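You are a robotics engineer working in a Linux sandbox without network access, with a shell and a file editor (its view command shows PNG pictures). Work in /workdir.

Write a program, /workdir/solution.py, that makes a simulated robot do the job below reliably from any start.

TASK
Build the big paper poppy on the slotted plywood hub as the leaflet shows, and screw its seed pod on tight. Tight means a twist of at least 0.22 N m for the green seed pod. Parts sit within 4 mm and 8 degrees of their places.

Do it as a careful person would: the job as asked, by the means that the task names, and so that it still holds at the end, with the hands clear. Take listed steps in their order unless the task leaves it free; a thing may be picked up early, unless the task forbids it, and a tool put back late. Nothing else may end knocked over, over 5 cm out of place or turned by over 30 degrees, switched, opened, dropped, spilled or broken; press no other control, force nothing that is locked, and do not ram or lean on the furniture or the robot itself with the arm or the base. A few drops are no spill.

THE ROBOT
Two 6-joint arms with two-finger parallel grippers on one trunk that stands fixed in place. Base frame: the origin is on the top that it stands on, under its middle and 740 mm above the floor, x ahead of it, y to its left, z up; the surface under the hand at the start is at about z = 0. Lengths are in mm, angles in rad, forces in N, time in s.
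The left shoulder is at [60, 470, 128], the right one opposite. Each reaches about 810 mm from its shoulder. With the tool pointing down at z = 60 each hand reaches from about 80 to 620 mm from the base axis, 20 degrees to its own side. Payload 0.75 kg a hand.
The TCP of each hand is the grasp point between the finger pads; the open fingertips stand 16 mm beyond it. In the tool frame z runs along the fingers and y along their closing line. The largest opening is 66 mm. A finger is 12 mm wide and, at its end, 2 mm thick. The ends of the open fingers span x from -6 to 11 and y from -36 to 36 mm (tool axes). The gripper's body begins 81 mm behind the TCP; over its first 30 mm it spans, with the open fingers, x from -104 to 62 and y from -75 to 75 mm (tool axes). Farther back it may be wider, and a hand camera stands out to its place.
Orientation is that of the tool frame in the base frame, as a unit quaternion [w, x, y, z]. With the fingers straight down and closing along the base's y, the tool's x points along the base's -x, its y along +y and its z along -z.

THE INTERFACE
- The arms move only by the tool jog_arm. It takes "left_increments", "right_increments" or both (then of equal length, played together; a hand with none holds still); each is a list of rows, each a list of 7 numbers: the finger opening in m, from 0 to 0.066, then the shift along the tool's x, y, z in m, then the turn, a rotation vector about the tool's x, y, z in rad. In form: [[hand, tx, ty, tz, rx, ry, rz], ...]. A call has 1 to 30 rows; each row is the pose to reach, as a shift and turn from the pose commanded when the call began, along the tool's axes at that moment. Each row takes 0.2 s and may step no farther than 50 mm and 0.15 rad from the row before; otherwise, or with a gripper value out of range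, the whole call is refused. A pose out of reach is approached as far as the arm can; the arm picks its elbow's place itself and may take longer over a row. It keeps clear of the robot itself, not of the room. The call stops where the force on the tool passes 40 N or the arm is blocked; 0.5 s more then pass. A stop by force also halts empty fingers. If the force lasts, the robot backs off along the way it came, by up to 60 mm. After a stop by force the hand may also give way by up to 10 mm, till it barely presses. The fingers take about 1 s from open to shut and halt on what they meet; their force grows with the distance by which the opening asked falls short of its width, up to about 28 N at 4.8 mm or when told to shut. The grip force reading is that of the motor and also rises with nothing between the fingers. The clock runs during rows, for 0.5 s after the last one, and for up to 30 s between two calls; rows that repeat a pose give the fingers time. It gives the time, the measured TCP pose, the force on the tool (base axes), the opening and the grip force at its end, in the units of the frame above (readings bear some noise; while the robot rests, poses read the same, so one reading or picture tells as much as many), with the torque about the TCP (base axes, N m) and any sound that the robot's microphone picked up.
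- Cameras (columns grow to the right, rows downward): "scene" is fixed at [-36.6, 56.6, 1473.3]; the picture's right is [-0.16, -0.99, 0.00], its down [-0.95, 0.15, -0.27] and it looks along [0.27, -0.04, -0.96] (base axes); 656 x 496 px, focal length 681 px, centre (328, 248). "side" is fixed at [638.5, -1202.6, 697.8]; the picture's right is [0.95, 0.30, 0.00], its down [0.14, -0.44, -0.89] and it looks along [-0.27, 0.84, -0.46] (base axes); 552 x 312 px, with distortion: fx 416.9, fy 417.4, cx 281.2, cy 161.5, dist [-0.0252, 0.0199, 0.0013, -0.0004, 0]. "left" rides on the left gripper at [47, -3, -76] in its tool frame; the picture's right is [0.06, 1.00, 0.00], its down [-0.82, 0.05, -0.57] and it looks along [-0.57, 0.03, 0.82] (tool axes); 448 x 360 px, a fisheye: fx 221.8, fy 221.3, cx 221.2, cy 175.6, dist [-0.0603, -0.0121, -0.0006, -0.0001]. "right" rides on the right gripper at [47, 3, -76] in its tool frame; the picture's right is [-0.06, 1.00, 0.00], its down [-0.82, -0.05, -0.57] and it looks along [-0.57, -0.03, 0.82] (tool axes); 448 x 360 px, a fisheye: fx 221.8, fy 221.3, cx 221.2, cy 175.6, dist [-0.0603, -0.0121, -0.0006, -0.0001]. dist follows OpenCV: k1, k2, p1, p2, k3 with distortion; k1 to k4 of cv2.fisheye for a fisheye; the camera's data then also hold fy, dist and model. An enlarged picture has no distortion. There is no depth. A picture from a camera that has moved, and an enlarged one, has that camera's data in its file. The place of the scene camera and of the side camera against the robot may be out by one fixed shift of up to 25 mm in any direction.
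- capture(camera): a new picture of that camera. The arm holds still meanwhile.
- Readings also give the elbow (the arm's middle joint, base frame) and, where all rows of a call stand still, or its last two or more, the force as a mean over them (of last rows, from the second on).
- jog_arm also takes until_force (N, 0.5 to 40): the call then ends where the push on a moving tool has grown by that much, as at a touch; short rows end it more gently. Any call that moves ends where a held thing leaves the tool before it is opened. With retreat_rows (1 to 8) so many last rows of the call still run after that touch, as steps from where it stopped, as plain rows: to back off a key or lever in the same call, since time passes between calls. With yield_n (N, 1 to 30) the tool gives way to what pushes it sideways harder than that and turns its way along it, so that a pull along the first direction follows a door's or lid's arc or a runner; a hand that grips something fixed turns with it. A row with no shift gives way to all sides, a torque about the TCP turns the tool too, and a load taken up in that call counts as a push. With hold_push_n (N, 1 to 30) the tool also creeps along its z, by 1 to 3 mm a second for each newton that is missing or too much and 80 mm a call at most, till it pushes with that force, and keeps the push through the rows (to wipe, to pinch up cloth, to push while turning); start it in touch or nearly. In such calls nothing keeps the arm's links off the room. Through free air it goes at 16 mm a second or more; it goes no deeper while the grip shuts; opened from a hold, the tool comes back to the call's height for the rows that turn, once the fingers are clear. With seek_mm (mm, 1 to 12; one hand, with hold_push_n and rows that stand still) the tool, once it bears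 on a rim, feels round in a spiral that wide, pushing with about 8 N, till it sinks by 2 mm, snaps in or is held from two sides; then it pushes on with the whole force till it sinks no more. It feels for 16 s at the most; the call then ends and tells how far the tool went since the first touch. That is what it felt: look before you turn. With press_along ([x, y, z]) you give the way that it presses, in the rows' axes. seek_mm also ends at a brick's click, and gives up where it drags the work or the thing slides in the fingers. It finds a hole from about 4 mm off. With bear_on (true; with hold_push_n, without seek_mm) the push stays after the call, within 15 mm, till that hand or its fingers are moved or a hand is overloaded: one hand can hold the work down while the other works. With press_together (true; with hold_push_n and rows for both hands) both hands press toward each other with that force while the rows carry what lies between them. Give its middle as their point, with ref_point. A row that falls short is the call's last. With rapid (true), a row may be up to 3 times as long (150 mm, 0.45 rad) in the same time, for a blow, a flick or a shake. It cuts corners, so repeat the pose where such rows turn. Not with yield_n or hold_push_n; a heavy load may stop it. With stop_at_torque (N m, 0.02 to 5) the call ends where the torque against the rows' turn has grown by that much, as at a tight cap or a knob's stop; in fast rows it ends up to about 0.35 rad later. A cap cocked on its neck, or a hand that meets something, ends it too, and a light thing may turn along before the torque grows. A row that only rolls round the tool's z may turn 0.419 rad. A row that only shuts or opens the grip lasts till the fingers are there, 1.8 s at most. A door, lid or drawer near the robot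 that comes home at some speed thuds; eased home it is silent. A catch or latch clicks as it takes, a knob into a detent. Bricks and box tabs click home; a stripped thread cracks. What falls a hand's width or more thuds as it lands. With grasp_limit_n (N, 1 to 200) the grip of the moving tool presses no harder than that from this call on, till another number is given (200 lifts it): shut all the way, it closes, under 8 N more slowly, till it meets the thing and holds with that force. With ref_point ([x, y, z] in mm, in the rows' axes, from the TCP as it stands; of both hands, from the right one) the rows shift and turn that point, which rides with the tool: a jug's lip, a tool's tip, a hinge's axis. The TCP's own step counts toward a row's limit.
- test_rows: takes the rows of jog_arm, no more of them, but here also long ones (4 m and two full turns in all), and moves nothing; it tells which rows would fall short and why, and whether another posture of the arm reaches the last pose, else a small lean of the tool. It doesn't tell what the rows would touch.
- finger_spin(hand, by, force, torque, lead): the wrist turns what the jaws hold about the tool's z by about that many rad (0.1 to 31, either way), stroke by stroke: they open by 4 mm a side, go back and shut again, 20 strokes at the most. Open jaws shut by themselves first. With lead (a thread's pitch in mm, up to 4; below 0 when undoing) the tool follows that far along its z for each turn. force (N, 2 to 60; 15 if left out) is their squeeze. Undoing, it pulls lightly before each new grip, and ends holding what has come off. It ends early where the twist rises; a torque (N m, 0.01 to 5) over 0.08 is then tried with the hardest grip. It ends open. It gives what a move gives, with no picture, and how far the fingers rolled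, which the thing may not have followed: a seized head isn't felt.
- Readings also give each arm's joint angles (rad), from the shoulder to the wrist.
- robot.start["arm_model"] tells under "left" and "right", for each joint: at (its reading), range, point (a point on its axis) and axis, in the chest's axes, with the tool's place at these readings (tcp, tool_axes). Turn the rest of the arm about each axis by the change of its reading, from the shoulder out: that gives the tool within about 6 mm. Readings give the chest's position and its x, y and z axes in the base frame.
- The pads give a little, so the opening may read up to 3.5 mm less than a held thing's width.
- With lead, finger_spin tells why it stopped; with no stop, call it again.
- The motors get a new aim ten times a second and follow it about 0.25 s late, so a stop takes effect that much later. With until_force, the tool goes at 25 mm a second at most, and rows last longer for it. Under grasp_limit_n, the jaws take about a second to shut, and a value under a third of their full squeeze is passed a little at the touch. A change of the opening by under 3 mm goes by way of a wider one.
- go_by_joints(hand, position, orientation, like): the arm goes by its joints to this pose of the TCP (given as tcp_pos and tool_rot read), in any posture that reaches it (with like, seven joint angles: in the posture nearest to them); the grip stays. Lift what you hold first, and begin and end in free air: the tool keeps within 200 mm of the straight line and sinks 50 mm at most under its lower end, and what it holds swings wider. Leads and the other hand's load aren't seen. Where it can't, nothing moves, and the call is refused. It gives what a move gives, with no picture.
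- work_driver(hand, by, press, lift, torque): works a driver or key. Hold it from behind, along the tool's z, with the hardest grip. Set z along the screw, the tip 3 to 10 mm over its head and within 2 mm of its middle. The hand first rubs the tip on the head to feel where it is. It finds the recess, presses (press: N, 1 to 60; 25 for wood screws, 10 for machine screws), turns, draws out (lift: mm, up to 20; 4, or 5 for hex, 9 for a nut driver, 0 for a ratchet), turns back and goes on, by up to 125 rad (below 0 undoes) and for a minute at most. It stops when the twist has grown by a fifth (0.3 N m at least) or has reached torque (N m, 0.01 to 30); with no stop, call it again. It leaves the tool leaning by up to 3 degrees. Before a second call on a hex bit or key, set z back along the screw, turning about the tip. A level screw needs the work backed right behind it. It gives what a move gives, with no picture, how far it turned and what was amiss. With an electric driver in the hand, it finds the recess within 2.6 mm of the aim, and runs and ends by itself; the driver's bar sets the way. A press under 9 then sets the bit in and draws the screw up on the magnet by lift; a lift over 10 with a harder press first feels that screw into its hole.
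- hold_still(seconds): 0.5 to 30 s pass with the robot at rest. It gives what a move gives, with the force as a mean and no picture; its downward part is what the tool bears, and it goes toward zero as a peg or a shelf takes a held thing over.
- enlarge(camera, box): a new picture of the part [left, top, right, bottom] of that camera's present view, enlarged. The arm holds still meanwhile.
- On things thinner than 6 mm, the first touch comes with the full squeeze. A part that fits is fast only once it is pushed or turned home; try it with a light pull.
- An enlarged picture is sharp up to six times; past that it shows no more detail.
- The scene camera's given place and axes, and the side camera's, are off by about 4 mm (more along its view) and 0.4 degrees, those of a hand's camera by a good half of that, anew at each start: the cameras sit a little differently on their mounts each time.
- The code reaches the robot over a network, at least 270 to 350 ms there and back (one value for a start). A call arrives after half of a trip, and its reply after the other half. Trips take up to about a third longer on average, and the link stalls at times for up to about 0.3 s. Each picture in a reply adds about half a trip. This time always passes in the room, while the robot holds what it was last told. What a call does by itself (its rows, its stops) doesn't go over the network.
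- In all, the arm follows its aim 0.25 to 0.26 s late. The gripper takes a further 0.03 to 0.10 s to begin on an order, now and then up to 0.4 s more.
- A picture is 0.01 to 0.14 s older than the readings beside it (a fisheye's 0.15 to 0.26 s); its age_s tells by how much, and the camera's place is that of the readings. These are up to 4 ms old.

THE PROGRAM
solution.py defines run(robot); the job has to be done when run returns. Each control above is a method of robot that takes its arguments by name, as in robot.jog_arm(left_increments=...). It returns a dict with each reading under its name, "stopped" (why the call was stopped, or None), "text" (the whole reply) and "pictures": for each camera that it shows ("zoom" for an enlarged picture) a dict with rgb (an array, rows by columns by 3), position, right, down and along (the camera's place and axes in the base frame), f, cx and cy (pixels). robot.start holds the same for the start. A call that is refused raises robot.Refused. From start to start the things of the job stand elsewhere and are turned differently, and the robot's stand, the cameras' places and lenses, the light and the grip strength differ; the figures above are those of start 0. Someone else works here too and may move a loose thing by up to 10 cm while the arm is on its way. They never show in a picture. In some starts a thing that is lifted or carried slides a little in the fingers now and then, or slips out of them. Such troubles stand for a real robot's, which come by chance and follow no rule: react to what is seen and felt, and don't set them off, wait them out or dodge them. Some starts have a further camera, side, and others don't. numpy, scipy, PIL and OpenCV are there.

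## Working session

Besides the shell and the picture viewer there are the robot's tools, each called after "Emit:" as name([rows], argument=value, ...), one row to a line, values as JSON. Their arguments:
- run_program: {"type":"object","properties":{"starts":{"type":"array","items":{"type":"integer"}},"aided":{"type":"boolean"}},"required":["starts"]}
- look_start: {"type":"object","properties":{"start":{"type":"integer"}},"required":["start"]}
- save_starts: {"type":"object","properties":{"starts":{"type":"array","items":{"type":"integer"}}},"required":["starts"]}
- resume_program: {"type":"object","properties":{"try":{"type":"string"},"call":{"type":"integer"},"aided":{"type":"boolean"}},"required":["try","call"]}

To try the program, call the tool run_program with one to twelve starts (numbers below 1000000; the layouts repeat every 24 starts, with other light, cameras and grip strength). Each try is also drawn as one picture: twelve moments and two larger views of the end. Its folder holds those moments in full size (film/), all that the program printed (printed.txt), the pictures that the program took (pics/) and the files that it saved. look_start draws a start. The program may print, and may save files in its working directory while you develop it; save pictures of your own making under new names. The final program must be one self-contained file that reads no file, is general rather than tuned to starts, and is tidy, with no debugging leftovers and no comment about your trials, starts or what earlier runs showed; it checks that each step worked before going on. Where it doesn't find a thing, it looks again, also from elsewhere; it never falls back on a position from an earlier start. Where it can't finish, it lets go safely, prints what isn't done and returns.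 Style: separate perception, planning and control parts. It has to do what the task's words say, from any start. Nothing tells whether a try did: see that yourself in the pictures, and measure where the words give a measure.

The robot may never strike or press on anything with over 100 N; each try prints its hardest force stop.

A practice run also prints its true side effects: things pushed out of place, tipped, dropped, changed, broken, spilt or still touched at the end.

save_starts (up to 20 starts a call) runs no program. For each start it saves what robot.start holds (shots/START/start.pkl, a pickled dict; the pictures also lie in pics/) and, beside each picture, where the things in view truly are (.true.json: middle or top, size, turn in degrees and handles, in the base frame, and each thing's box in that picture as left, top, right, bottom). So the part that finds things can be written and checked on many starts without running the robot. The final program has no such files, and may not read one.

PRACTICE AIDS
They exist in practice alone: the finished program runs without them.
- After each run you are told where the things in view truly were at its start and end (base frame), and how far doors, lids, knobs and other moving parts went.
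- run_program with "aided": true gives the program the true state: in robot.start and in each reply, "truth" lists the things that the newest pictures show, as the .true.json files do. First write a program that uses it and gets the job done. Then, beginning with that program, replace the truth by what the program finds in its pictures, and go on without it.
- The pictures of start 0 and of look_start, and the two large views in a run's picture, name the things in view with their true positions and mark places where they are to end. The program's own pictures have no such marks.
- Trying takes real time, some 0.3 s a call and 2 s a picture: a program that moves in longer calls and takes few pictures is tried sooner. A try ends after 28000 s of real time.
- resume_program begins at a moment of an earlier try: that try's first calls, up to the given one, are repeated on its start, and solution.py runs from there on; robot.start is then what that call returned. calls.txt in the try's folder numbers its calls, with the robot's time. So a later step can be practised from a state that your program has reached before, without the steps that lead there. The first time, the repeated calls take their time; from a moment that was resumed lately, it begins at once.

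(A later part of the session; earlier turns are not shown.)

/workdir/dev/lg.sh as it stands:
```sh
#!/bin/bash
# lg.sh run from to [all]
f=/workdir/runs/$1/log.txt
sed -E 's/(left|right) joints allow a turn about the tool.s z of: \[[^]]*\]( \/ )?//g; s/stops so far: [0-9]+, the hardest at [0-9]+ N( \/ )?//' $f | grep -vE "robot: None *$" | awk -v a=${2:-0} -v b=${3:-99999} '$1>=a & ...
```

```bash
cd /workdir/dev; cat src/28_world.py src/29_sight.py
```

```text
class World:
    """What is known of the table: where things are and how far the flower has got."""

    LOW, HIGH, PITCH = np.array([-120.0, -800.0]), np.array([780.0, 800.0]), 2.0

    def __init__(self):
        self.hub, self.fitted, self.loose = None, set(), []
        self.leaflet, self.boards = None, []
        self.phantoms = []  # parts that seemed to be there from afar, and weren't on a closer look
        self.ground, self.table = None, None  # a map of where things may be put, and the table top's outline

    def open_places(self, kind=None):
        return [place for place, (belongs, _) in PLACES.items() if place not in self.fitted and kind in (None, belongs)]

    def due(self):
        """The loose parts of the kind that the leaflet asks for next."""
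        return [part for part in self.loose if part.kind == PLACES[self.open_places()[0]][0]]

    def place_of(self, part):
        """The open place that a part counted as loose has in fact gone into, if any."""
        for place in self.open_places(part.kind) * (part in self.due()):
            seat = self.hub.pose @ RESTING[place][1]
            turn = np.linalg.norm(difference(seat, part.pose)[:3]) if part.kind in BLADES else tilt(part.pose)
            x, y, z = carry(inverse(seat), part.pose[:3, 3])
            if turn < 7 * DEG and np.hypot(x, y) < 4 and z < 12:
                return place
        return None

    def missing(self):
        """The kinds of the things that are still to be found."""
        wanted = Counter(PLACES[place][0] for place in self.open_places()) - Counter(part.kind for part in self.loose)
        return ["hub"] * (self.hub is None) + list(wanted.elements())

    def map_fixtures(self, view):
        """Find the table top, the leaflet and the boards in a view of the whole table."""
        chart = Chart(view, self.LOW, self.HIGH, 0.0, self.PITCH)
        self.ground = cv2.morphologyEx((chart.material == TABLE).astype(np.uint8), cv2.MORPH_OPEN, np.ones((3, 3))) > 0
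        self.table = self.LOW + self.PITCH * cv2.convexHull(cv2.findNonZero(self.ground.astype(np.uint8)))[:, 0]
        coarse = Chart(view, self.LOW, self.HIGH, 0.0, 2 * self.PITCH)
        leaflet = search_leaflet(coarse)
        self.leaflet = leaflet.pose if leaflet.score > 0.3 else None
        self.boards = search_boards(self.table_only(coarse))

    def edge_gap(self, point):
        """How far a point is from the table's edge."""
        return cv2.pointPolygonTest(self.table.astype(np.float32), tuple(map(float, point)), True)

    def table_only(self, chart):
        """The chart without the leaflet's drawings and without what lies beyond the table's edges."""
        table = [Patch(np.c_[self.table, np.zeros(len(self.table))], "table", True)]
        chart = chart.without(~chart.region(table, np.eye(4), 5))
        return chart if self.leaflet is None else chart.less([Patch(leaflet_face(), "card", True)], self.leaflet, 8)

    def unexplained(self, chart, save=None):
        """The chart without the leaflet and without all known parts save one."""
        chart = self.table_only(chart)
        for part in [self.hub] * (self.hub is not None) + self.loose:
            if part is not save:
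                chart = chart.less(self.figure(part), part.pose)
        return chart

    def figure(self, part):
        return flower_figure(self.fitted) if part.kind == "hub" else FIGURES[part.kind]

    def off_boards(self, chart):
        """The chart without the boards' wood, which looks like the hub's."""
        for board in self.boards:
            region = chart.region(board_figure(board.half), board.pose, 5)
            chart = chart.without(region & np.isin(chart.material, (PALE, BROWN)))
        return chart

    def review(self, view):
        """Forget what a view belies, and look in it for what is missing."""
        chart = self.table_only(Chart(view, self.LOW, self.HIGH, 10.0, self.PITCH))
        for part in [self.hub] * (self.hub is not None) + self.loose:
            match = chart.match(self.figure(part), part.pose, 16)
            if match.clash > 0.22:
                self.forget(part)
            elif match.score > 0.5 and distance(match.pose, part.pose) > 12:
                part.pose = match.pose
        if self.hub is None:
            self.hub = self.spot_hub(self.unexplained(chart))
        if self.hub is not None:
            self.review_slots(chart)
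        if set(BLADES) & set(self.missing()):
            for kind, match in search_petals(self.unexplained(chart)):
                self.take_in(kind, self.supported(kind, match.pose))
        for kind in {"ring", "pod"} & set(self.missing()):
            self.take_in(kind, self.spot_round(chart, kind, (330, 0), 700))
        for part in [self.hub] * (self.hub is not None) + self.loose:
            self.ground |= chart.region(self.figure(part), part.pose, 12)
        self.ground |= chart.material == TABLE

    def review_slots(self, chart):
        """Strike off fitted petals that aren't there, and take in missing ones that seem to stand in a slot."""
        for slot in range(len(SLOTS)):
            kind, seat = RESTING[slot]
            match = chart.match(FIGURES[kind], self.hub.pose @ seat, 16 if slot in self.fitted else 6)
            if match.clash > 0.5:
                self.fitted.discard(slot)
            elif match.score > 0.6 and slot not in self.fitted:
                self.take_in(kind, self.hub.pose @ seat)

    def take_in(self, kind, pose):
        """Count a find as a loose part if one of its kind is missing, and if it isn't known to be a phantom."""
        others = [part for part in self.phantoms + self.loose if part.kind == kind]
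        if pose is not None and kind in self.missing() and all(distance(part.pose, pose) > 20 for part in others):
            self.loose.append(Part(kind, pose))

    def spot_hub(self, chart):
        """The hub with its rough pose, on the table or else on a board; or None."""
        for ground, least in ((self.off_boards(chart), 0.35), (chart, 0.62)):
            match = search_flower(ground, self.fitted, (330, 0), 420)
            if match.score > least:
                return Part("hub", match.pose)
        return None

    def spot_round(self, chart, kind, point, reach, save=None):
        """The rough pose of the ring or the pod, on the table or else fallen into the flower; or None."""
        match = search_round(self.unexplained(chart, save), kind, point, reach)
        if match.score > 0.5:
            return match.pose
        if self.hub is None:
            return None
        if kind == "ring":
            flower = chart.region([Patch(circle(FLOWER_RADIUS, BOSS_TOP), "table", True)], self.hub.pose, 5)
            cells = anther_cells(chart.without(~flower))
            if cells is not None:
                return shift(*chart.point(cells.mean(0), BOSS_TOP + RING_TOP)[:2], BOSS_TOP)
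        match = chart.match(FIGURES[kind], shift(z=BOSS_TOP) @ self.hub.pose, FLOWER_RADIUS - 30)
        return match.pose if match.score > 0.5 else None

    def forget(self, part):
        if part is self.hub:
            self.hub = None
        elif part in self.loose:
            self.loose.remove(part)

    def supported(self, kind, pose):
        """A petal's rough pose, made upright in a slot or a socket and lying anywhere else."""
        for slot in self.open_places(kind) * (self.hub is not None):
            seat = self.hub.pose @ RESTING[slot][1]
            if distance(seat, pose) < 20 and abs(wrap(heading(pose) - heading(seat))) < 0.15:
                return seat
        for board in self.boards:
            square = abs(wrap(heading(pose) - heading(board.pose), np.pi / 2)) < 0.15
            for socket in board.sockets():
                if square and np.linalg.norm((socket - pose[:3, 3])[:2]) < 22:
                    return frame(rot_z(heading(pose)) @ rot_y(SOCKET_PITCH), socket)
        return BLADES[kind].laid(pose)


HEIGHTS = {"ring": RING_TOP, "pod": POD_TOP}
LEVEL = 0.002  # how far a thing that lies flat may seem to be tilted, in rad


def refine(view, outline, pose, doubt, reach):
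    """Fit an outline that is already within reach mm of its edges."""
    reaches = [step for step in (8, 6, 4, 3, 2, 1.4, 1, 0.7, 0.5) if step <= reach] + [0.5]
    return align(view, outline, pose, doubt, reaches)


def fit_petal(view, kind, guesses, doubt):
    """A petal's full pose from rough ones: first by its colours alone, then by its edges."""
    flat = plain(view)
    rough = max((align(flat, OUTLINES[kind], guess, doubt, (14, 11, 8, 6, 4, 3, 2, 2)) for guess in guesses),
                key=lambda fit: fit.count)
    return refine(view, OUTLINES[kind], rough.pose, np.multiply(doubt, 0.5), 2)


def fit_supported(view, kind, pose):
    """A petal's pose, given a rough one and that it rests on the table, in a socket or in a slot."""
    axes = np.kron(np.eye(2), pose[:3, :3])

    def prior(level, turn, sideways):
        return axes.T @ np.diag(1 / np.square([level, level, turn, sideways, sideways, 2.0])) @ axes
    outline = resting_outline(kind, pose)
    rough = align(plain(view), outline, pose, prior(0.01, 0.15, 10), (14, 11, 8, 6, 4, 3, 2, 2))
    return refine(view, outline, rough.pose, prior(0.025, 0.05, 4), 3)


def has_moved(view, figure, pose):
    """Whether a view belies that a thing is still at some pose."""
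    chart = Chart.around(view, pose[:3, 3], 220)
    here, around = chart.match(figure, pose, 4), chart.match(figure, pose, 30)
    return here.clash > 0.25 or around.score > here.score + 0.12


def sight_flower(view, world, reach, doubt):
    """The hub's pose, within reach mm of where it is thought to be, or None."""
    pose, figure = world.hub.pose, flower_figure(world.fitted)
    if reach > 6:
        chart = world.off_boards(world.unexplained(Chart.around(view, pose[:3, 3], reach + 190, HUB_TOP), world.hub))
        match = chart.search(figure, [pose @ turn for turn in headings((0, 0, 0), 24, 6)], reach, (-3, -1.5, 0, 1.5, 3))
        pose, reach = match.pose, 4
    fit = refine(view, flower_outline(world.fitted), pose, doubt, reach)
    return fit if fit.share > 0.6 and fit.count > 25 else None


def sight_propped(view, world):
    """The hub's best fit near where it is thought to be, raised or tilted as it is when it rests on something."""
    chart = world.unexplained(Chart.around(view, world.hub.pose[:3, 3], 240, HUB_TOP), world.hub)
    poses = [world.hub.pose @ turn for turn in headings((0, 0, 0), 24, 6)]
    rough = chart.search(flower_figure(world.fitted), poses, 50).pose
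    top, outline = carry(rough, (0, 0, HUB_TOP)), flower_outline(world.fitted)
    cell, turns = chart.cells(top[None])[0], [np.zeros(3), *circle(9 * DEG, 0, 6)]
    guesses = [frame(turn_matrix(turn) @ rot_z(heading(rough)), chart.point(cell, HUB_TOP + rise)) @ shift(z=-HUB_TOP)
               for turn in turns for rise in (10, 22)]
    return max((refine(view, outline, guess, (0.15, 0.15, 0.1, 8, 8, 10), 6) for guess in guesses),
               key=lambda fit: fit.share)


def sight_petal(view, chart, world, part):
    """The best of a petal's fits either way up, resting as usual or leaning on something."""
    kind, blade = part.kind, BLADES[part.kind]
    found = [match.pose for other, match in search_petals(chart) if other == kind] or [part.pose]
    pose = min(found, key=lambda pose: np.linalg.norm(carry(pose, blade.middle) - carry(part.pose, blade.middle)))
    rolls = [shift(*blade.middle) @ frame(rot_x(roll * DEG)) @ shift(*-blade.middle) for roll in (0, -14, 14)]
    doubt = (0.3, 0.3, 0.2, 15, 15, 15)
    guesses = [chart.match(FIGURES[kind], part.pose, 40).pose] + [pose @ roll for roll in rolls]
    free = fit_petal(view, kind, guesses, doubt)
    flipped = fit_petal(view, kind, [blade.laid(pose, True) @ roll for roll in rolls], doubt)
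    fits = [(0.0, fit_supported(view, kind, world.supported(kind, rough))) for rough in (pose, free.pose)]
    fits += [(0.04, free), (0.04, fit_supported(view, kind, blade.laid(flipped.pose, True))), (0.08, flipped)]
    return max(fits, key=lambda entry: entry[1].share + entry[1].count / 400 - entry[0])[1]


def shows_its_marks(view, kind, pose):
    """Whether the face toward the camera is as it should be: the pod's dark star and the ring's anthers are on top."""
    sight = unit(carry(inverse(pose), view.pose[:3, 3]) - (0, 0, HEIGHTS[kind] / 2))
    on_top = sight[2] > 0
    points = circle(24 if kind == "ring" else 8, (HEIGHTS[kind] - 1) * on_top, 90)
    red, green, blue = view.colours(view.project(carry(pose, points))[None])[0].T
    marked = red - blue > 35 if kind == "ring" else green < 0.7 * np.percentile(green, 88)
    return abs(sight[2]) < 0.15 or (marked.mean() > 0.15) == on_top


def sight_round(view, kind, pose):
    """The fit of the ring or the pod near a rough pose: standing level if it does, and else in any attitude."""
    fit = refine(view, OUTLINES[kind], pose, (LEVEL, LEVEL, LEVEL, 5, 5, 5), 4)
    if fit.share > 0.8 and shows_its_marks(view, kind, fit.pose):
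        return fit
    middle, fits = shift(z=HEIGHTS[kind] / 2), [(0.0, fit)]
    pitches = (30, 90, 150) if kind == "pod" else (20, 45, 150)
    guesses = [pose @ middle @ frame(rot_z(yaw * DEG) @ rot_y(pitch * DEG)) @ inverse(middle)
               for pitch, yaw in [(180, 0), *itertools.product(pitches, range(0, 360, 30))]]
    if kind == "ring":
        guesses += search_anthers(Chart.around(view, pose[:3, 3], 60, pose[2, 3] + RING_TOP, 0.7))[:12]
    for guess in guesses:
        handicap, slant, depth = (0.04, LEVEL, 5) if guess is guesses[0] else (0.08, 0.3, 15)
        doubt = (slant, slant, LEVEL, depth, depth, depth)
        fits.append((handicap, align(view, OUTLINES[kind], guess, doubt, (6, 4, 3, 2, 1, 0.5, 0.5))))
    return max(fits, key=lambda entry: entry[1].share - entry[0] + shows_its_marks(view, kind, entry[1].pose))[1]


def sight_loose(view, world, part):
    """A loose part's pose in a close view of the place where it is thought to be, or None."""
    chart = Chart.around(view, part.pose[:3, 3], 230)
    if part.kind in BLADES:
        fit = sight_petal(view, world.unexplained(chart, part), world, part)
    else:
        pose = world.spot_round(chart, part.kind, part.pose[:3, 3], 130, part)
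        fit = pose is not None and sight_round(view, part.kind, pose)
    return fit if fit and fit.share > 0.55 else None


def sight_held(view, kind, grip, roughly):
    """The pose, in the tool's axes, of the part between the fingers, or None."""
    if kind not in BLADES:
        fit = refine(view, OUTLINES[kind], view.tool @ grip, (0.02, 0.02, LEVEL, 3, 3, 2), 4 if roughly else 2)
    elif roughly:
        pads = carry(inverse(grip), (PAD_X, 0, 10))
        lever = np.block([[np.eye(3), np.zeros((3, 3))], [np.cross(np.eye(3), pads).T, np.eye(3)]])
        prior = lever.T @ np.diag(1 / np.square([0.04, 0.08, 0.04, 2.0, 1.0, 2.0])) @ lever
        swings = [shift(*pads) @ frame(rot_y(angle * DEG)) @ shift(*-pads)
                  for angle in (0, -9, 9, -18, 18, -30, 30, 45)]
        fits = [refine(view, OUTLINES[kind], view.tool @ grip @ swing, prior, 4) for swing in swings]
        fit = max(fits, key=lambda fit: fit.share + fit.count / 200 + 0.1 * (fit is fits[0]))
    else:
        fit = refine(view, OUTLINES[kind], view.tool @ grip, (0.01, 0.015, 0.01, 1, 1, 1), 1.4)
    return inverse(view.tool) @ fit.pose if fit.share > 0.55 and fit.count > 15 else None


def sight_fitted(view, world, place, height=POD_TRAVEL):
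    """The pose of the part in a place on the flower, or None; a pod is expected at some height above its seat."""
    kind, pose = RESTING[place]
    doubt = (0.03, 0.05, 0.02, 0.7, 0.7, 5) if kind in BLADES else (0.01, 0.01, LEVEL, 0.5, 0.5, 5)
    guess = world.hub.pose @ pose @ shift(z=height * (kind == "pod"))
    fit = refine(view, fitted_outline(place, world.fitted), guess, doubt, 3)
    return fit.pose if fit.share > (0.55 if kind in BLADES else 0.4) else None


def is_home(place, pose):
    """Whether a part at this pose in the hub's frame is fitted; the pod only has to stand on the stud."""
    miss = difference(RESTING[place][1], pose)
    highest = POD_TRAVEL + 3 if place == "pod" else 3.0
    return np.linalg.norm(miss[:3]) < 3.5 * DEG and np.linalg.norm(miss[3:5]) < 2.5 and -2.5 < miss[5] < highest


def cover_part(view, kind, pose):
    for patch in FIGURES[kind]:
        view.cover(carry(pose, patch.points), patch.convex, 1.0 if patch.convex else 3.0)


def arm_hulls(kinematics, angles):
    """Convex clouds that take in an arm's foot, links and hand."""
    shoulder, elbow, wrist = kinematics.joints_at(angles)
    ball = np.r_[drum(42, -35, 35, 8), circle(55, 0, 8)]
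    hand = carry(kinematics.forward(angles), np.r_[HAND_CORNERS, finger_hull(WIDE_OPEN, 1), finger_hull(WIDE_OPEN, -1)])
    return [drum(ARM_FOOT, 0, 20) + shoulder * (1, 1, 0), np.r_[ball + shoulder, ball + elbow],
            np.r_[ball + elbow, ball + wrist], hand]
```

```bash
cd /workdir/dev; for s in 151 154 159; do echo == $s; grep -n "DROPPED\|PRINT\|confirm ring\|PLAN adopt" ../runs/047_start$s/log.txt | cut -c1-220 | tail -22; done
```

```text
== 151
438:1146 PRINT Setback: the stamen ring doesn't sit right.
441:1155 PLAN adopt left ring [315.2 26.4 43.4 | yaw 52.4 tilt 0.7]->ring [316.0 25.7 38.7 | yaw -127.6 tilt 0.0] cost 0.0 lean 0
444:1162   confirm ring (-0.8 0.0 0.0 deg, 0.32 1.13 4.74 mm) T[314.0 23.0 39.0 | yaw -105.0 tilt 0.0]
447:1165   confirm ring (-0.6 0.2 0.0 deg, 0.49 0.81 4.28 mm) T[314.0 23.0 39.0 | yaw -105.0 tilt 0.0]
450:1168   confirm ring (-0.7 0.2 -0.0 deg, -0.02 1.02 4.57 mm) T[314.0 23.0 39.0 | yaw -105.0 tilt 0.0]
451:1168 PRINT Setback: the stamen ring doesn't sit right.
454:1176 PLAN adopt left ring [315.4 26.2 43.0 | yaw 52.4 tilt 0.7]->ring [316.2 25.6 38.5 | yaw -127.6 tilt 0.0] cost 0.0 lean 0
457:1184   confirm ring (-0.8 0.1 0.0 deg, 0.31 0.99 4.27 mm) T[314.0 23.0 39.0 | yaw -105.0 tilt 0.0]
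460:1186   confirm ring (-0.7 0.3 -0.0 deg, 0.48 0.84 4.54 mm) T[314.0 23.0 39.0 | yaw -105.0 tilt 0.0]
463:1189   confirm ring (-0.8 0.1 0.0 deg, -0.08 1.15 5.01 mm) T[314.0 23.0 39.0 | yaw -105.0 tilt 0.0]
464:1189 PRINT Setback: the stamen ring doesn't sit right.
467:1198 PLAN adopt left ring [314.9 26.3 43.6 | yaw 52.5 tilt 0.8]->ring [315.9 25.7 38.6 | yaw -127.5 tilt 0.0] cost 0.0 lean 0
470:1205   confirm ring (-0.8 0.1 0.0 deg, 0.27 1.05 4.51 mm) T[314.0 23.0 39.0 | yaw -105.0 tilt 0.0]
473:1207   confirm ring (-0.7 0.1 -0.0 deg, 0.47 0.84 4.25 mm) T[314.0 23.0 39.0 | yaw -105.0 tilt 0.0]
476:1210   confirm ring (-0.8 0.2 -0.0 deg, -0.03 1.13 4.80 mm) T[314.0 23.0 39.0 | yaw -105.0 tilt 0.0]
477:1210 PRINT Setback: the stamen ring doesn't sit right.
480:1219 PLAN adopt left ring [315.2 26.2 43.4 | yaw 52.5 tilt 0.8]->ring [316.1 25.5 38.6 | yaw -127.5 tilt 0.0] cost 0.0 lean 0
483:1226   confirm ring (-0.7 0.1 0.0 deg, 0.20 1.05 4.55 mm) T[314.0 23.0 39.0 | yaw -105.0 tilt 0.0]
486:1229   confirm ring (-0.7 0.2 -0.0 deg, 0.48 0.82 4.28 mm) T[314.0 23.0 39.0 | yaw -105.0 tilt 0.0]
489:1231   confirm ring (-0.8 0.1 0.0 deg, -0.00 1.13 5.08 mm) T[314.0 23.0 39.0 | yaw -105.0 tilt 0.0]
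490:1231 PRINT Setback: the stamen ring doesn't sit right.
492:1231 PRINT dev limit
== 154
383: 825 PRINT Setback: the stamen ring doesn't sit right.
386: 835 PLAN adopt left ring [256.5 25.1 40.6 | yaw -25.9 tilt 0.5]->ring [257.0 24.0 37.3 | yaw 154.1 tilt 0.0] cost 0.0 lean 0
389: 845   confirm ring (-0.2 -0.4 0.0 deg, -0.77 0.84 3.14 mm) T[255.0 27.0 39.0 | yaw 167.0 tilt 0.0]
392: 847   confirm ring (-0.3 -0.2 -0.0 deg, -0.62 0.76 3.26 mm) T[255.0 27.0 39.0 | yaw 167.0 tilt 0.0]
395: 850   confirm ring (-0.4 -0.4 0.0 deg, -0.98 0.86 3.56 mm) T[255.0 27.0 39.0 | yaw 167.0 tilt 0.0]
396: 850 PRINT Setback: the stamen ring doesn't sit right.
399: 860 PLAN adopt left ring [256.1 25.0 40.4 | yaw -25.7 tilt 0.6]->ring [256.6 23.8 36.9 | yaw 154.3 tilt 0.0] cost 0.0 lean 0
402: 869   confirm ring (-0.3 -0.3 0.0 deg, -0.74 0.83 3.25 mm) T[255.0 27.0 39.0 | yaw 167.0 tilt 0.0]
405: 871   confirm ring (-0.2 -0.2 0.0 deg, -0.64 0.76 3.33 mm) T[255.0 27.0 39.0 | yaw 167.0 tilt 0.0]
408: 874   confirm ring (-0.2 -0.3 -0.0 deg, -0.98 0.87 3.47 mm) T[255.0 27.0 39.0 | yaw 167.0 tilt 0.0]
409: 874 PRINT Setback: the stamen ring doesn't sit right.
412: 884 PLAN adopt left ring [256.3 25.1 40.9 | yaw -25.9 tilt 0.4]->ring [256.8 23.9 37.4 | yaw 154.1 tilt 0.0] cost 0.0 lean 0
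415: 894   confirm ring (-0.2 -0.3 -0.0 deg, -0.77 0.78 3.05 mm) T[255.0 27.0 39.0 | yaw 167.0 tilt 0.0]
418: 896   confirm ring (-0.2 -0.2 -0.0 deg, -0.64 0.73 3.28 mm) T[255.0 27.0 39.0 | yaw 167.0 tilt 0.0]
421: 899   confirm ring (-0.2 -0.3 -0.0 deg, -0.99 0.90 3.68 mm) T[255.0 27.0 39.0 | yaw 167.0 tilt 0.0]
422: 899 PRINT Setback: the stamen ring doesn't sit right.
425: 909 PLAN adopt left ring [256.3 25.6 40.6 | yaw -25.9 tilt 0.4]->ring [256.8 24.3 36.9 | yaw 154.1 tilt 0.0] cost 0.0 lean 0
428: 918   confirm ring (-0.2 -0.3 -0.0 deg, -0.75 0.84 3.22 mm) T[255.0 27.0 39.0 | yaw 167.0 tilt 0.0]
431: 920   confirm ring (-0.1 -0.2 0.0 deg, -0.59 0.73 3.28 mm) T[255.0 27.0 39.0 | yaw 167.0 tilt 0.0]
434: 923   confirm ring (-0.3 -0.4 -0.0 deg, -0.98 0.87 3.53 mm) T[255.0 27.0 39.0 | yaw 167.0 tilt 0.0]
435: 923 PRINT Setback: the stamen ring doesn't sit right.
437: 923 PRINT dev limit
== 159
465:1167 PRINT Setback: the stamen ring doesn't sit right.
468:1176 PLAN adopt left ring [253.6 31.9 42.6 | yaw -13.1 tilt 0.7]->ring [253.4 30.6 38.8 | yaw 166.9 tilt 0.0] cost 0.0 lean 0
471:1185   confirm ring (-0.6 -0.2 0.0 deg, 0.10 1.40 3.55 mm) T[250.0 31.0 39.0 | yaw -106.0 tilt 0.0]
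474:1187   confirm ring (-0.6 -0.1 -0.0 deg, 0.44 1.38 3.85 mm) T[250.0 31.0 39.0 | yaw -106.0 tilt 0.0]
477:1190   confirm ring (-0.6 -0.3 -0.0 deg, -0.08 1.43 3.92 mm) T[250.0 31.0 39.0 | yaw -106.0 tilt 0.0]
478:1190 PRINT Setback: the stamen ring doesn't sit right.
481:1199 PLAN adopt left ring [254.4 32.0 42.7 | yaw -12.9 tilt 0.7]->ring [254.2 30.6 38.8 | yaw 167.1 tilt 0.0] cost 0.0 lean 0
484:1208   confirm ring (-0.5 -0.2 -0.0 deg, 0.19 1.41 3.39 mm) T[250.0 31.0 39.0 | yaw -106.0 tilt 0.0]
487:1211   confirm ring (-0.5 -0.0 -0.0 deg, 0.38 1.33 3.82 mm) T[250.0 31.0 39.0 | yaw -106.0 tilt 0.0]
490:1214   confirm ring (-0.6 -0.3 0.0 deg, -0.07 1.46 3.77 mm) T[250.0 31.0 39.0 | yaw -106.0 tilt 0.0]
491:1214 PRINT Setback: the stamen ring doesn't sit right.
494:1223 PLAN adopt left ring [254.0 32.0 42.5 | yaw -13.0 tilt 0.7]->ring [253.7 30.6 38.8 | yaw 167.0 tilt 0.0] cost 0.0 lean 0
497:1232   confirm ring (-0.5 -0.2 0.0 deg, 0.16 1.43 3.32 mm) T[250.0 31.0 39.0 | yaw -106.0 tilt 0.0]
500:1234   confirm ring (-0.5 -0.0 -0.0 deg, 0.39 1.31 3.61 mm) T[250.0 31.0 39.0 | yaw -106.0 tilt 0.0]
503:1237   confirm ring (-0.6 -0.3 0.0 deg, -0.04 1.39 3.98 mm) T[250.0 31.0 39.0 | yaw -106.0 tilt 0.0]
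504:1237 PRINT Setback: the stamen ring doesn't sit right.
507:1246 PLAN adopt left ring [254.0 32.3 42.4 | yaw -12.8 tilt 0.6]->ring [253.7 30.9 38.4 | yaw 167.2 tilt 0.0] cost 0.0 lean 0
510:1255   confirm ring (-0.6 -0.2 0.0 deg, 0.18 1.43 3.43 mm) T[250.0 31.0 39.0 | yaw -106.0 tilt 0.0]
513:1257   confirm ring (-0.4 -0.1 -0.0 deg, 0.46 1.30 3.64 mm) T[250.0 31.0 39.0 | yaw -106.0 tilt 0.0]
516:1260   confirm ring (-0.7 -0.3 -0.0 deg, -0.07 1.39 3.70 mm) T[250.0 31.0 39.0 | yaw -106.0 tilt 0.0]
517:1260 PRINT Setback: the stamen ring doesn't sit right.
519:1260 PRINT dev limit
```

```bash
cd /workdir/dev; ./lg.sh 047_start151 1000 1170 all | tail -70; grep "confirm ring" ../runs/045_start*/log.txt | cut -c1-170
```

```text
1036   close_in [0.1, -1.8, -1.5] [-0.0, 0.6, -1.5]
1038   sink [296.5  16.4  68. ] [-0.6 -1.7  1.6]
1039   gap 55.40 33.10
1048 DROPPED ring at [305.9 36.5 90.7 | yaw -68.0 tilt 0.5] rel [ 1.1 12.9 91.5]
1049 PRINT Setback: dropped on purpose.
1053 STEP call 573 fitted ['0', '1', '2', '3', '4', '5', '6', '7']
1060 SURVEY 20 missing [] hub [315.5 27.7 -0.8 | yaw 52.3 tilt 0.0] p[520 -30   0] r[283  36  38]
1068     f158_sight_round sh0.73/70 [294.3 43.4 43.5 | yaw 0.0 tilt 0.0] d (0.0 0.0 0.0 deg, -4.41 -1.33 5.46 mm)
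1068   inspected [299.7 39.3 45.7 | yaw -151.0 tilt 35.0] T[295.0 38.0 45.0 | yaw 172.0 tilt 0.0]
1068 PLAN fit left ring [299.7 39.3 45.7 | yaw -151.0 tilt 35.0]->ring [315.5 27.7 37.2 | yaw -67.7 tilt 0.0] cost 1.4 lean 20
1071     f159_pick_up sh0.79/76 [299.2 40.0 46.8 | yaw -151.0 tilt 35.0] d (0.0 0.0 -0.0 deg, -0.11 -0.20 1.35 mm)
1076   close_in [0.2, -0.9, -2.4] [-0.5, 0.4, -1.4]
1078   sink [295.5  42.5  66. ] [ 0.9 -0.8  1.4]
1080   gap 52.60 33.10
1087     f160_held (-0.7 -0.9 -0.0 deg, 0.06 -0.43 2.25 mm)
1087   grip True (-0.4 -0.9 -0.1 deg, -0.29 0.21 0.64 mm) T[316.0 24.0 86.0 | yaw -106.0 tilt 0.0] [317.0 27.3 87.9 | yaw -67.7 tilt 1.0]
1087     f161_sight_flower sh0.96/68 [314.6 26.2 0.2 | yaw 52.6 tilt 0.2] d (-0.2 -0.0 0.2 deg, -1.75 -0.22 0.99 mm)
1087   offset [ 0.2  2.1 50. ] kin [-0.1  2.6 49.7]
1099   close_in [-1.3, -0.5, -0.8] [-2.0, 0.0, -1.7] [0.3, 1.3, 0.7] [1.4, -1.3, 0.1] [-1.2, -0.3, 0.9]
1099     f162_sight_flower sh0.91/86 [315.4 26.1 -0.1 | yaw 52.4 tilt 0.2] d (-0.1 0.1 -0.2 deg, 0.42 -0.64 -0.28 mm)
1099   offset [-0.4 -1.7 26.7] kin [-0.5 -1.9 27.1]
1102   close_in [0.5, -0.4, -0.5]
1102     f163_sight_flower sh0.91/86 [314.8 26.2 -0.0 | yaw 52.4 tilt 0.2] d (-0.2 0.0 -0.0 deg, -0.34 0.47 0.07 mm)
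1102   offset [ 0.6  0.5 25.3] kin [ 0.7  0.8 25.4]
1104   sink [-0.3  0.4 13.9] [ 0.1 -1.2  1.3]
1108   bear_down [ 0.4 -0.2  3.9] [-0.1  1.4  6.4]
1109   bear_down [ 0.3 -0.4  3.5] [ 2.  -1.3  9.5]
1111   bear_down [ 0.2 -0.3  3.2] [1.5 0.  8.7]
1112   bear_down [ 0.3 -0.3  3.3] [ 0.3 -0.2  5.9]
1112   let go [ 0.3 -0.3  3.3] [ 0.3 -0.2  5.9]
1115     f164_sight_flower sh0.97/149 [315.4 25.7 0.1 | yaw 52.4 tilt 0.0] d (0.0 0.0 -0.0 deg, -0.02 -0.71 0.15 mm)
1115     f165_sight_fitted sh0.68/65 [314.9 25.8 41.2 | yaw 52.4 tilt 0.1] d (-0.1 -0.1 -0.0 deg, -0.20 0.42 3.03 mm)
1115   confirm ring (-0.1 -0.1 -0.0 deg, -0.20 0.42 3.03 mm) T[314.0 23.0 39.0 | yaw -105.0 tilt 0.0]
1120     f166_sight_flower sh0.93/180 [315.9 25.6 0.6 | yaw 52.4 tilt 0.1] d (0.1 0.1 0.1 deg, 0.23 -0.51 0.48 mm)
1120     f167_sight_fitted sh0.80/77 [314.9 26.3 43.7 | yaw 52.4 tilt 0.8] d (-0.8 0.0 -0.0 deg, -0.01 1.20 5.08 mm)
1120   confirm ring (-0.8 0.0 -0.0 deg, -0.01 1.20 5.08 mm) T[314.0 23.0 39.0 | yaw -105.0 tilt 0.0]
1122     f168_sight_flower sh0.95/163 [315.8 26.0 0.7 | yaw 52.7 tilt 0.1] d (0.0 -0.1 0.3 deg, 0.24 0.35 0.08 mm)
1122     f169_sight_fitted sh0.78/75 [314.8 26.3 43.2 | yaw 52.7 tilt 0.7] d (-0.6 0.1 -0.0 deg, -0.36 1.01 4.53 mm)
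1122   confirm ring (-0.6 0.1 -0.0 deg, -0.36 1.01 4.53 mm) T[314.0 23.0 39.0 | yaw -105.0 tilt 0.0]
1125     f170_sight_flower sh0.91/157 [316.1 25.6 0.7 | yaw 52.4 tilt 0.0] d (0.0 -0.0 -0.3 deg, -0.12 -0.55 -0.05 mm)
1125     f171_sight_fitted sh0.77/74 [315.4 26.5 43.4 | yaw 52.4 tilt 0.8] d (-0.8 0.1 0.0 deg, 0.29 1.10 4.70 mm)
1125   confirm ring (-0.8 0.1 0.0 deg, 0.29 1.10 4.70 mm) T[314.0 23.0 39.0 | yaw -105.0 tilt 0.0]
1125 PRINT Setback: the stamen ring doesn't sit right.
1125 STEP call 615 fitted ['0', '1', '2', '3', '4', '5', '6', '7']
1134 SURVEY 21 missing [] hub [316.1 25.6 0.7 | yaw 52.4 tilt 0.0] p[520 -30   0] r[315  26  43]
1134 PLAN adopt left ring [315.4 26.5 43.4 | yaw 52.4 tilt 0.8]->ring [316.1 25.6 38.7 | yaw -127.6 tilt 0.0] cost 0.0 lean 0
1141     f172_sight_flower sh0.91/160 [316.1 25.3 0.7 | yaw 52.4 tilt 0.0] d (-0.0 -0.0 -0.0 deg, -0.21 -0.16 0.03 mm)
1141     f173_sight_fitted sh0.86/83 [315.4 26.1 43.3 | yaw 52.4 tilt 0.7] d (-0.6 0.2 -0.0 deg, 0.24 1.07 4.66 mm)
1141   confirm ring (-0.6 0.2 -0.0 deg, 0.24 1.07 4.66 mm) T[314.0 23.0 39.0 | yaw -105.0 tilt 0.0]
1144     f174_sight_flower sh0.94/158 [316.2 25.3 0.6 | yaw 52.5 tilt 0.1] d (0.0 -0.1 0.0 deg, 0.02 -0.07 -0.07 mm)
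1144     f175_sight_fitted sh0.79/76 [315.8 26.2 42.9 | yaw 52.5 tilt 0.7] d (-0.6 0.2 0.0 deg, 0.53 0.84 4.25 mm)
1144   confirm ring (-0.6 0.2 0.0 deg, 0.53 0.84 4.25 mm) T[314.0 23.0 39.0 | yaw -105.0 tilt 0.0]
1146     f176_sight_flower sh0.92/178 [316.0 25.7 0.7 | yaw 52.4 tilt 0.1] d (0.1 0.0 -0.0 deg, 0.27 0.42 0.06 mm)
1146     f177_sight_fitted sh0.82/79 [315.2 26.4 43.4 | yaw 52.4 tilt 0.7] d (-0.7 0.1 0.0 deg, 0.04 1.08 4.72 mm)
1146   confirm ring (-0.7 0.1 0.0 deg, 0.04 1.08 4.72 mm) T[314.0 23.0 39.0 | yaw -105.0 tilt 0.0]
1146 PRINT Setback: the stamen ring doesn't sit right.
1146 STEP call 624 fitted ['0', '1', '2', '3', '4', '5', '6', '7']
1155 SURVEY 22 missing [] hub [316.0 25.7 0.7 | yaw 52.4 tilt 0.0] p[520 -30   0] r[315  26  43]
1155 PLAN adopt left ring [315.2 26.4 43.4 | yaw 52.4 tilt 0.7]->ring [316.0 25.7 38.7 | yaw -127.6 tilt 0.0] cost 0.0 lean 0
1162     f178_sight_flower sh0.92/158 [316.0 25.2 0.6 | yaw 52.5 tilt 0.0] d (-0.0 -0.0 0.0 deg, -0.44 -0.36 -0.11 mm)
1162     f179_sight_fitted sh0.84/81 [315.4 26.1 43.3 | yaw 52.5 tilt 0.8] d (-0.8 0.0 0.0 deg, 0.32 1.13 4.74 mm)
1162   confirm ring (-0.8 0.0 0.0 deg, 0.32 1.13 4.74 mm) T[314.0 23.0 39.0 | yaw -105.0 tilt 0.0]
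1165     f180_sight_flower sh0.90/154 [315.8 25.3 0.9 | yaw 52.4 tilt 0.1] d (0.0 -0.1 -0.1 deg, -0.02 0.30 0.30 mm)
1165     f181_sight_fitted sh0.81/78 [315.5 26.2 43.1 | yaw 52.4 tilt 0.7] d (-0.6 0.2 0.0 deg, 0.49 0.81 4.28 mm)
1165   confirm ring (-0.6 0.2 0.0 deg, 0.49 0.81 4.28 mm) T[314.0 23.0 39.0 | yaw -105.0 tilt 0.0]
1168     f182_sight_flower sh0.92/181 [316.2 25.6 0.5 | yaw 52.4 tilt 0.0] d (0.0 0.0 0.1 deg, 0.52 -0.16 -0.42 mm)
1168     f183_sight_fitted sh0.80/77 [315.4 26.2 43.0 | yaw 52.4 tilt 0.7] d (-0.7 0.2 -0.0 deg, -0.02 1.02 4.57 mm)
1168   confirm ring (-0.7 0.2 -0.0 deg, -0.02 1.02 4.57 mm) T[314.0 23.0 39.0 | yaw -105.0 tilt 0.0]
1168 PRINT Setback: the stamen ring doesn't sit right.
1168 STEP call 633 fitted ['0', '1', '2', '3', '4', '5', '6', '7']
../runs/045_start17/log.txt: 864   confirm ring (0.2 0.3 -0.0 deg, 1.25 -0.07 2.13 mm) T[363.0 5.0 39.0 | yaw -38.0 tilt 0.0]
../runs/045_start18/log.txt: 847   confirm ring (-0.9 0.2 0.0 deg, 0.24 1.20 1.42 mm) T[235.0 -74.0 39.0 | yaw 49.0 tilt 0.0]
../runs/045_start48/log.txt: 916   confirm ring (0.1 0.2 0.0 deg, 0.80 0.40 2.26 mm) T[281.0 -47.0 39.0 | yaw 7.0 tilt 0.0]
../runs/045_start75/log.txt: 830   confirm ring (0.0 0.1 -0.0 deg, 0.80 0.57 1.85 mm) T[235.0 -55.0 39.0 | yaw -2.0 tilt 0.0]
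../runs/045_start77/log.txt: 795   confirm ring (0.2 -0.2 0.0 deg, 0.84 -0.42 2.45 mm) T[254.0 -26.0 39.0 | yaw -94.0 tilt 0.0]
../runs/045_start79/log.txt: 876   confirm ring (0.3 0.2 -0.0 deg, 0.55 -0.71 1.95 mm) T[299.0 21.0 39.0 | yaw 138.0 tilt 0.0]
../runs/045_start82/log.txt: 968   confirm ring (-0.2 -0.0 0.0 deg, -0.20 0.83 2.29 mm) T[254.0 38.0 39.0 | yaw -166.0 tilt 0.0]
../runs/045_start86/log.txt: 882   confirm ring (-0.0 0.3 0.0 deg, 0.61 0.87 2.22 mm) T[263.0 -24.0 39.0 | yaw 121.0 tilt 0.0]
../runs/045_start87/log.txt: 925   confirm ring (-0.6 -0.3 0.0 deg, -0.82 0.89 1.79 mm) T[237.0 72.0 39.0 | yaw 163.0 tilt 0.0]
../runs/045_start88/log.txt: 938   confirm ring (0.2 -0.7 0.0 deg, -0.81 -0.60 1.32 mm) T[244.0 51.0 39.0 | yaw -21.0 tilt 0.0]
../runs/045_start94/log.txt: 764   confirm ring (-0.3 0.0 -0.0 deg, 0.79 0.77 2.02 mm) T[269.0 46.0 39.0 | yaw -64.0 tilt 0.0]
../runs/045_start95/log.txt: 778   confirm ring (-0.0 -0.1 0.0 deg, 0.91 0.65 1.74 mm) T[227.0 66.0 39.0 | yaw 167.0 tilt 0.0]
```

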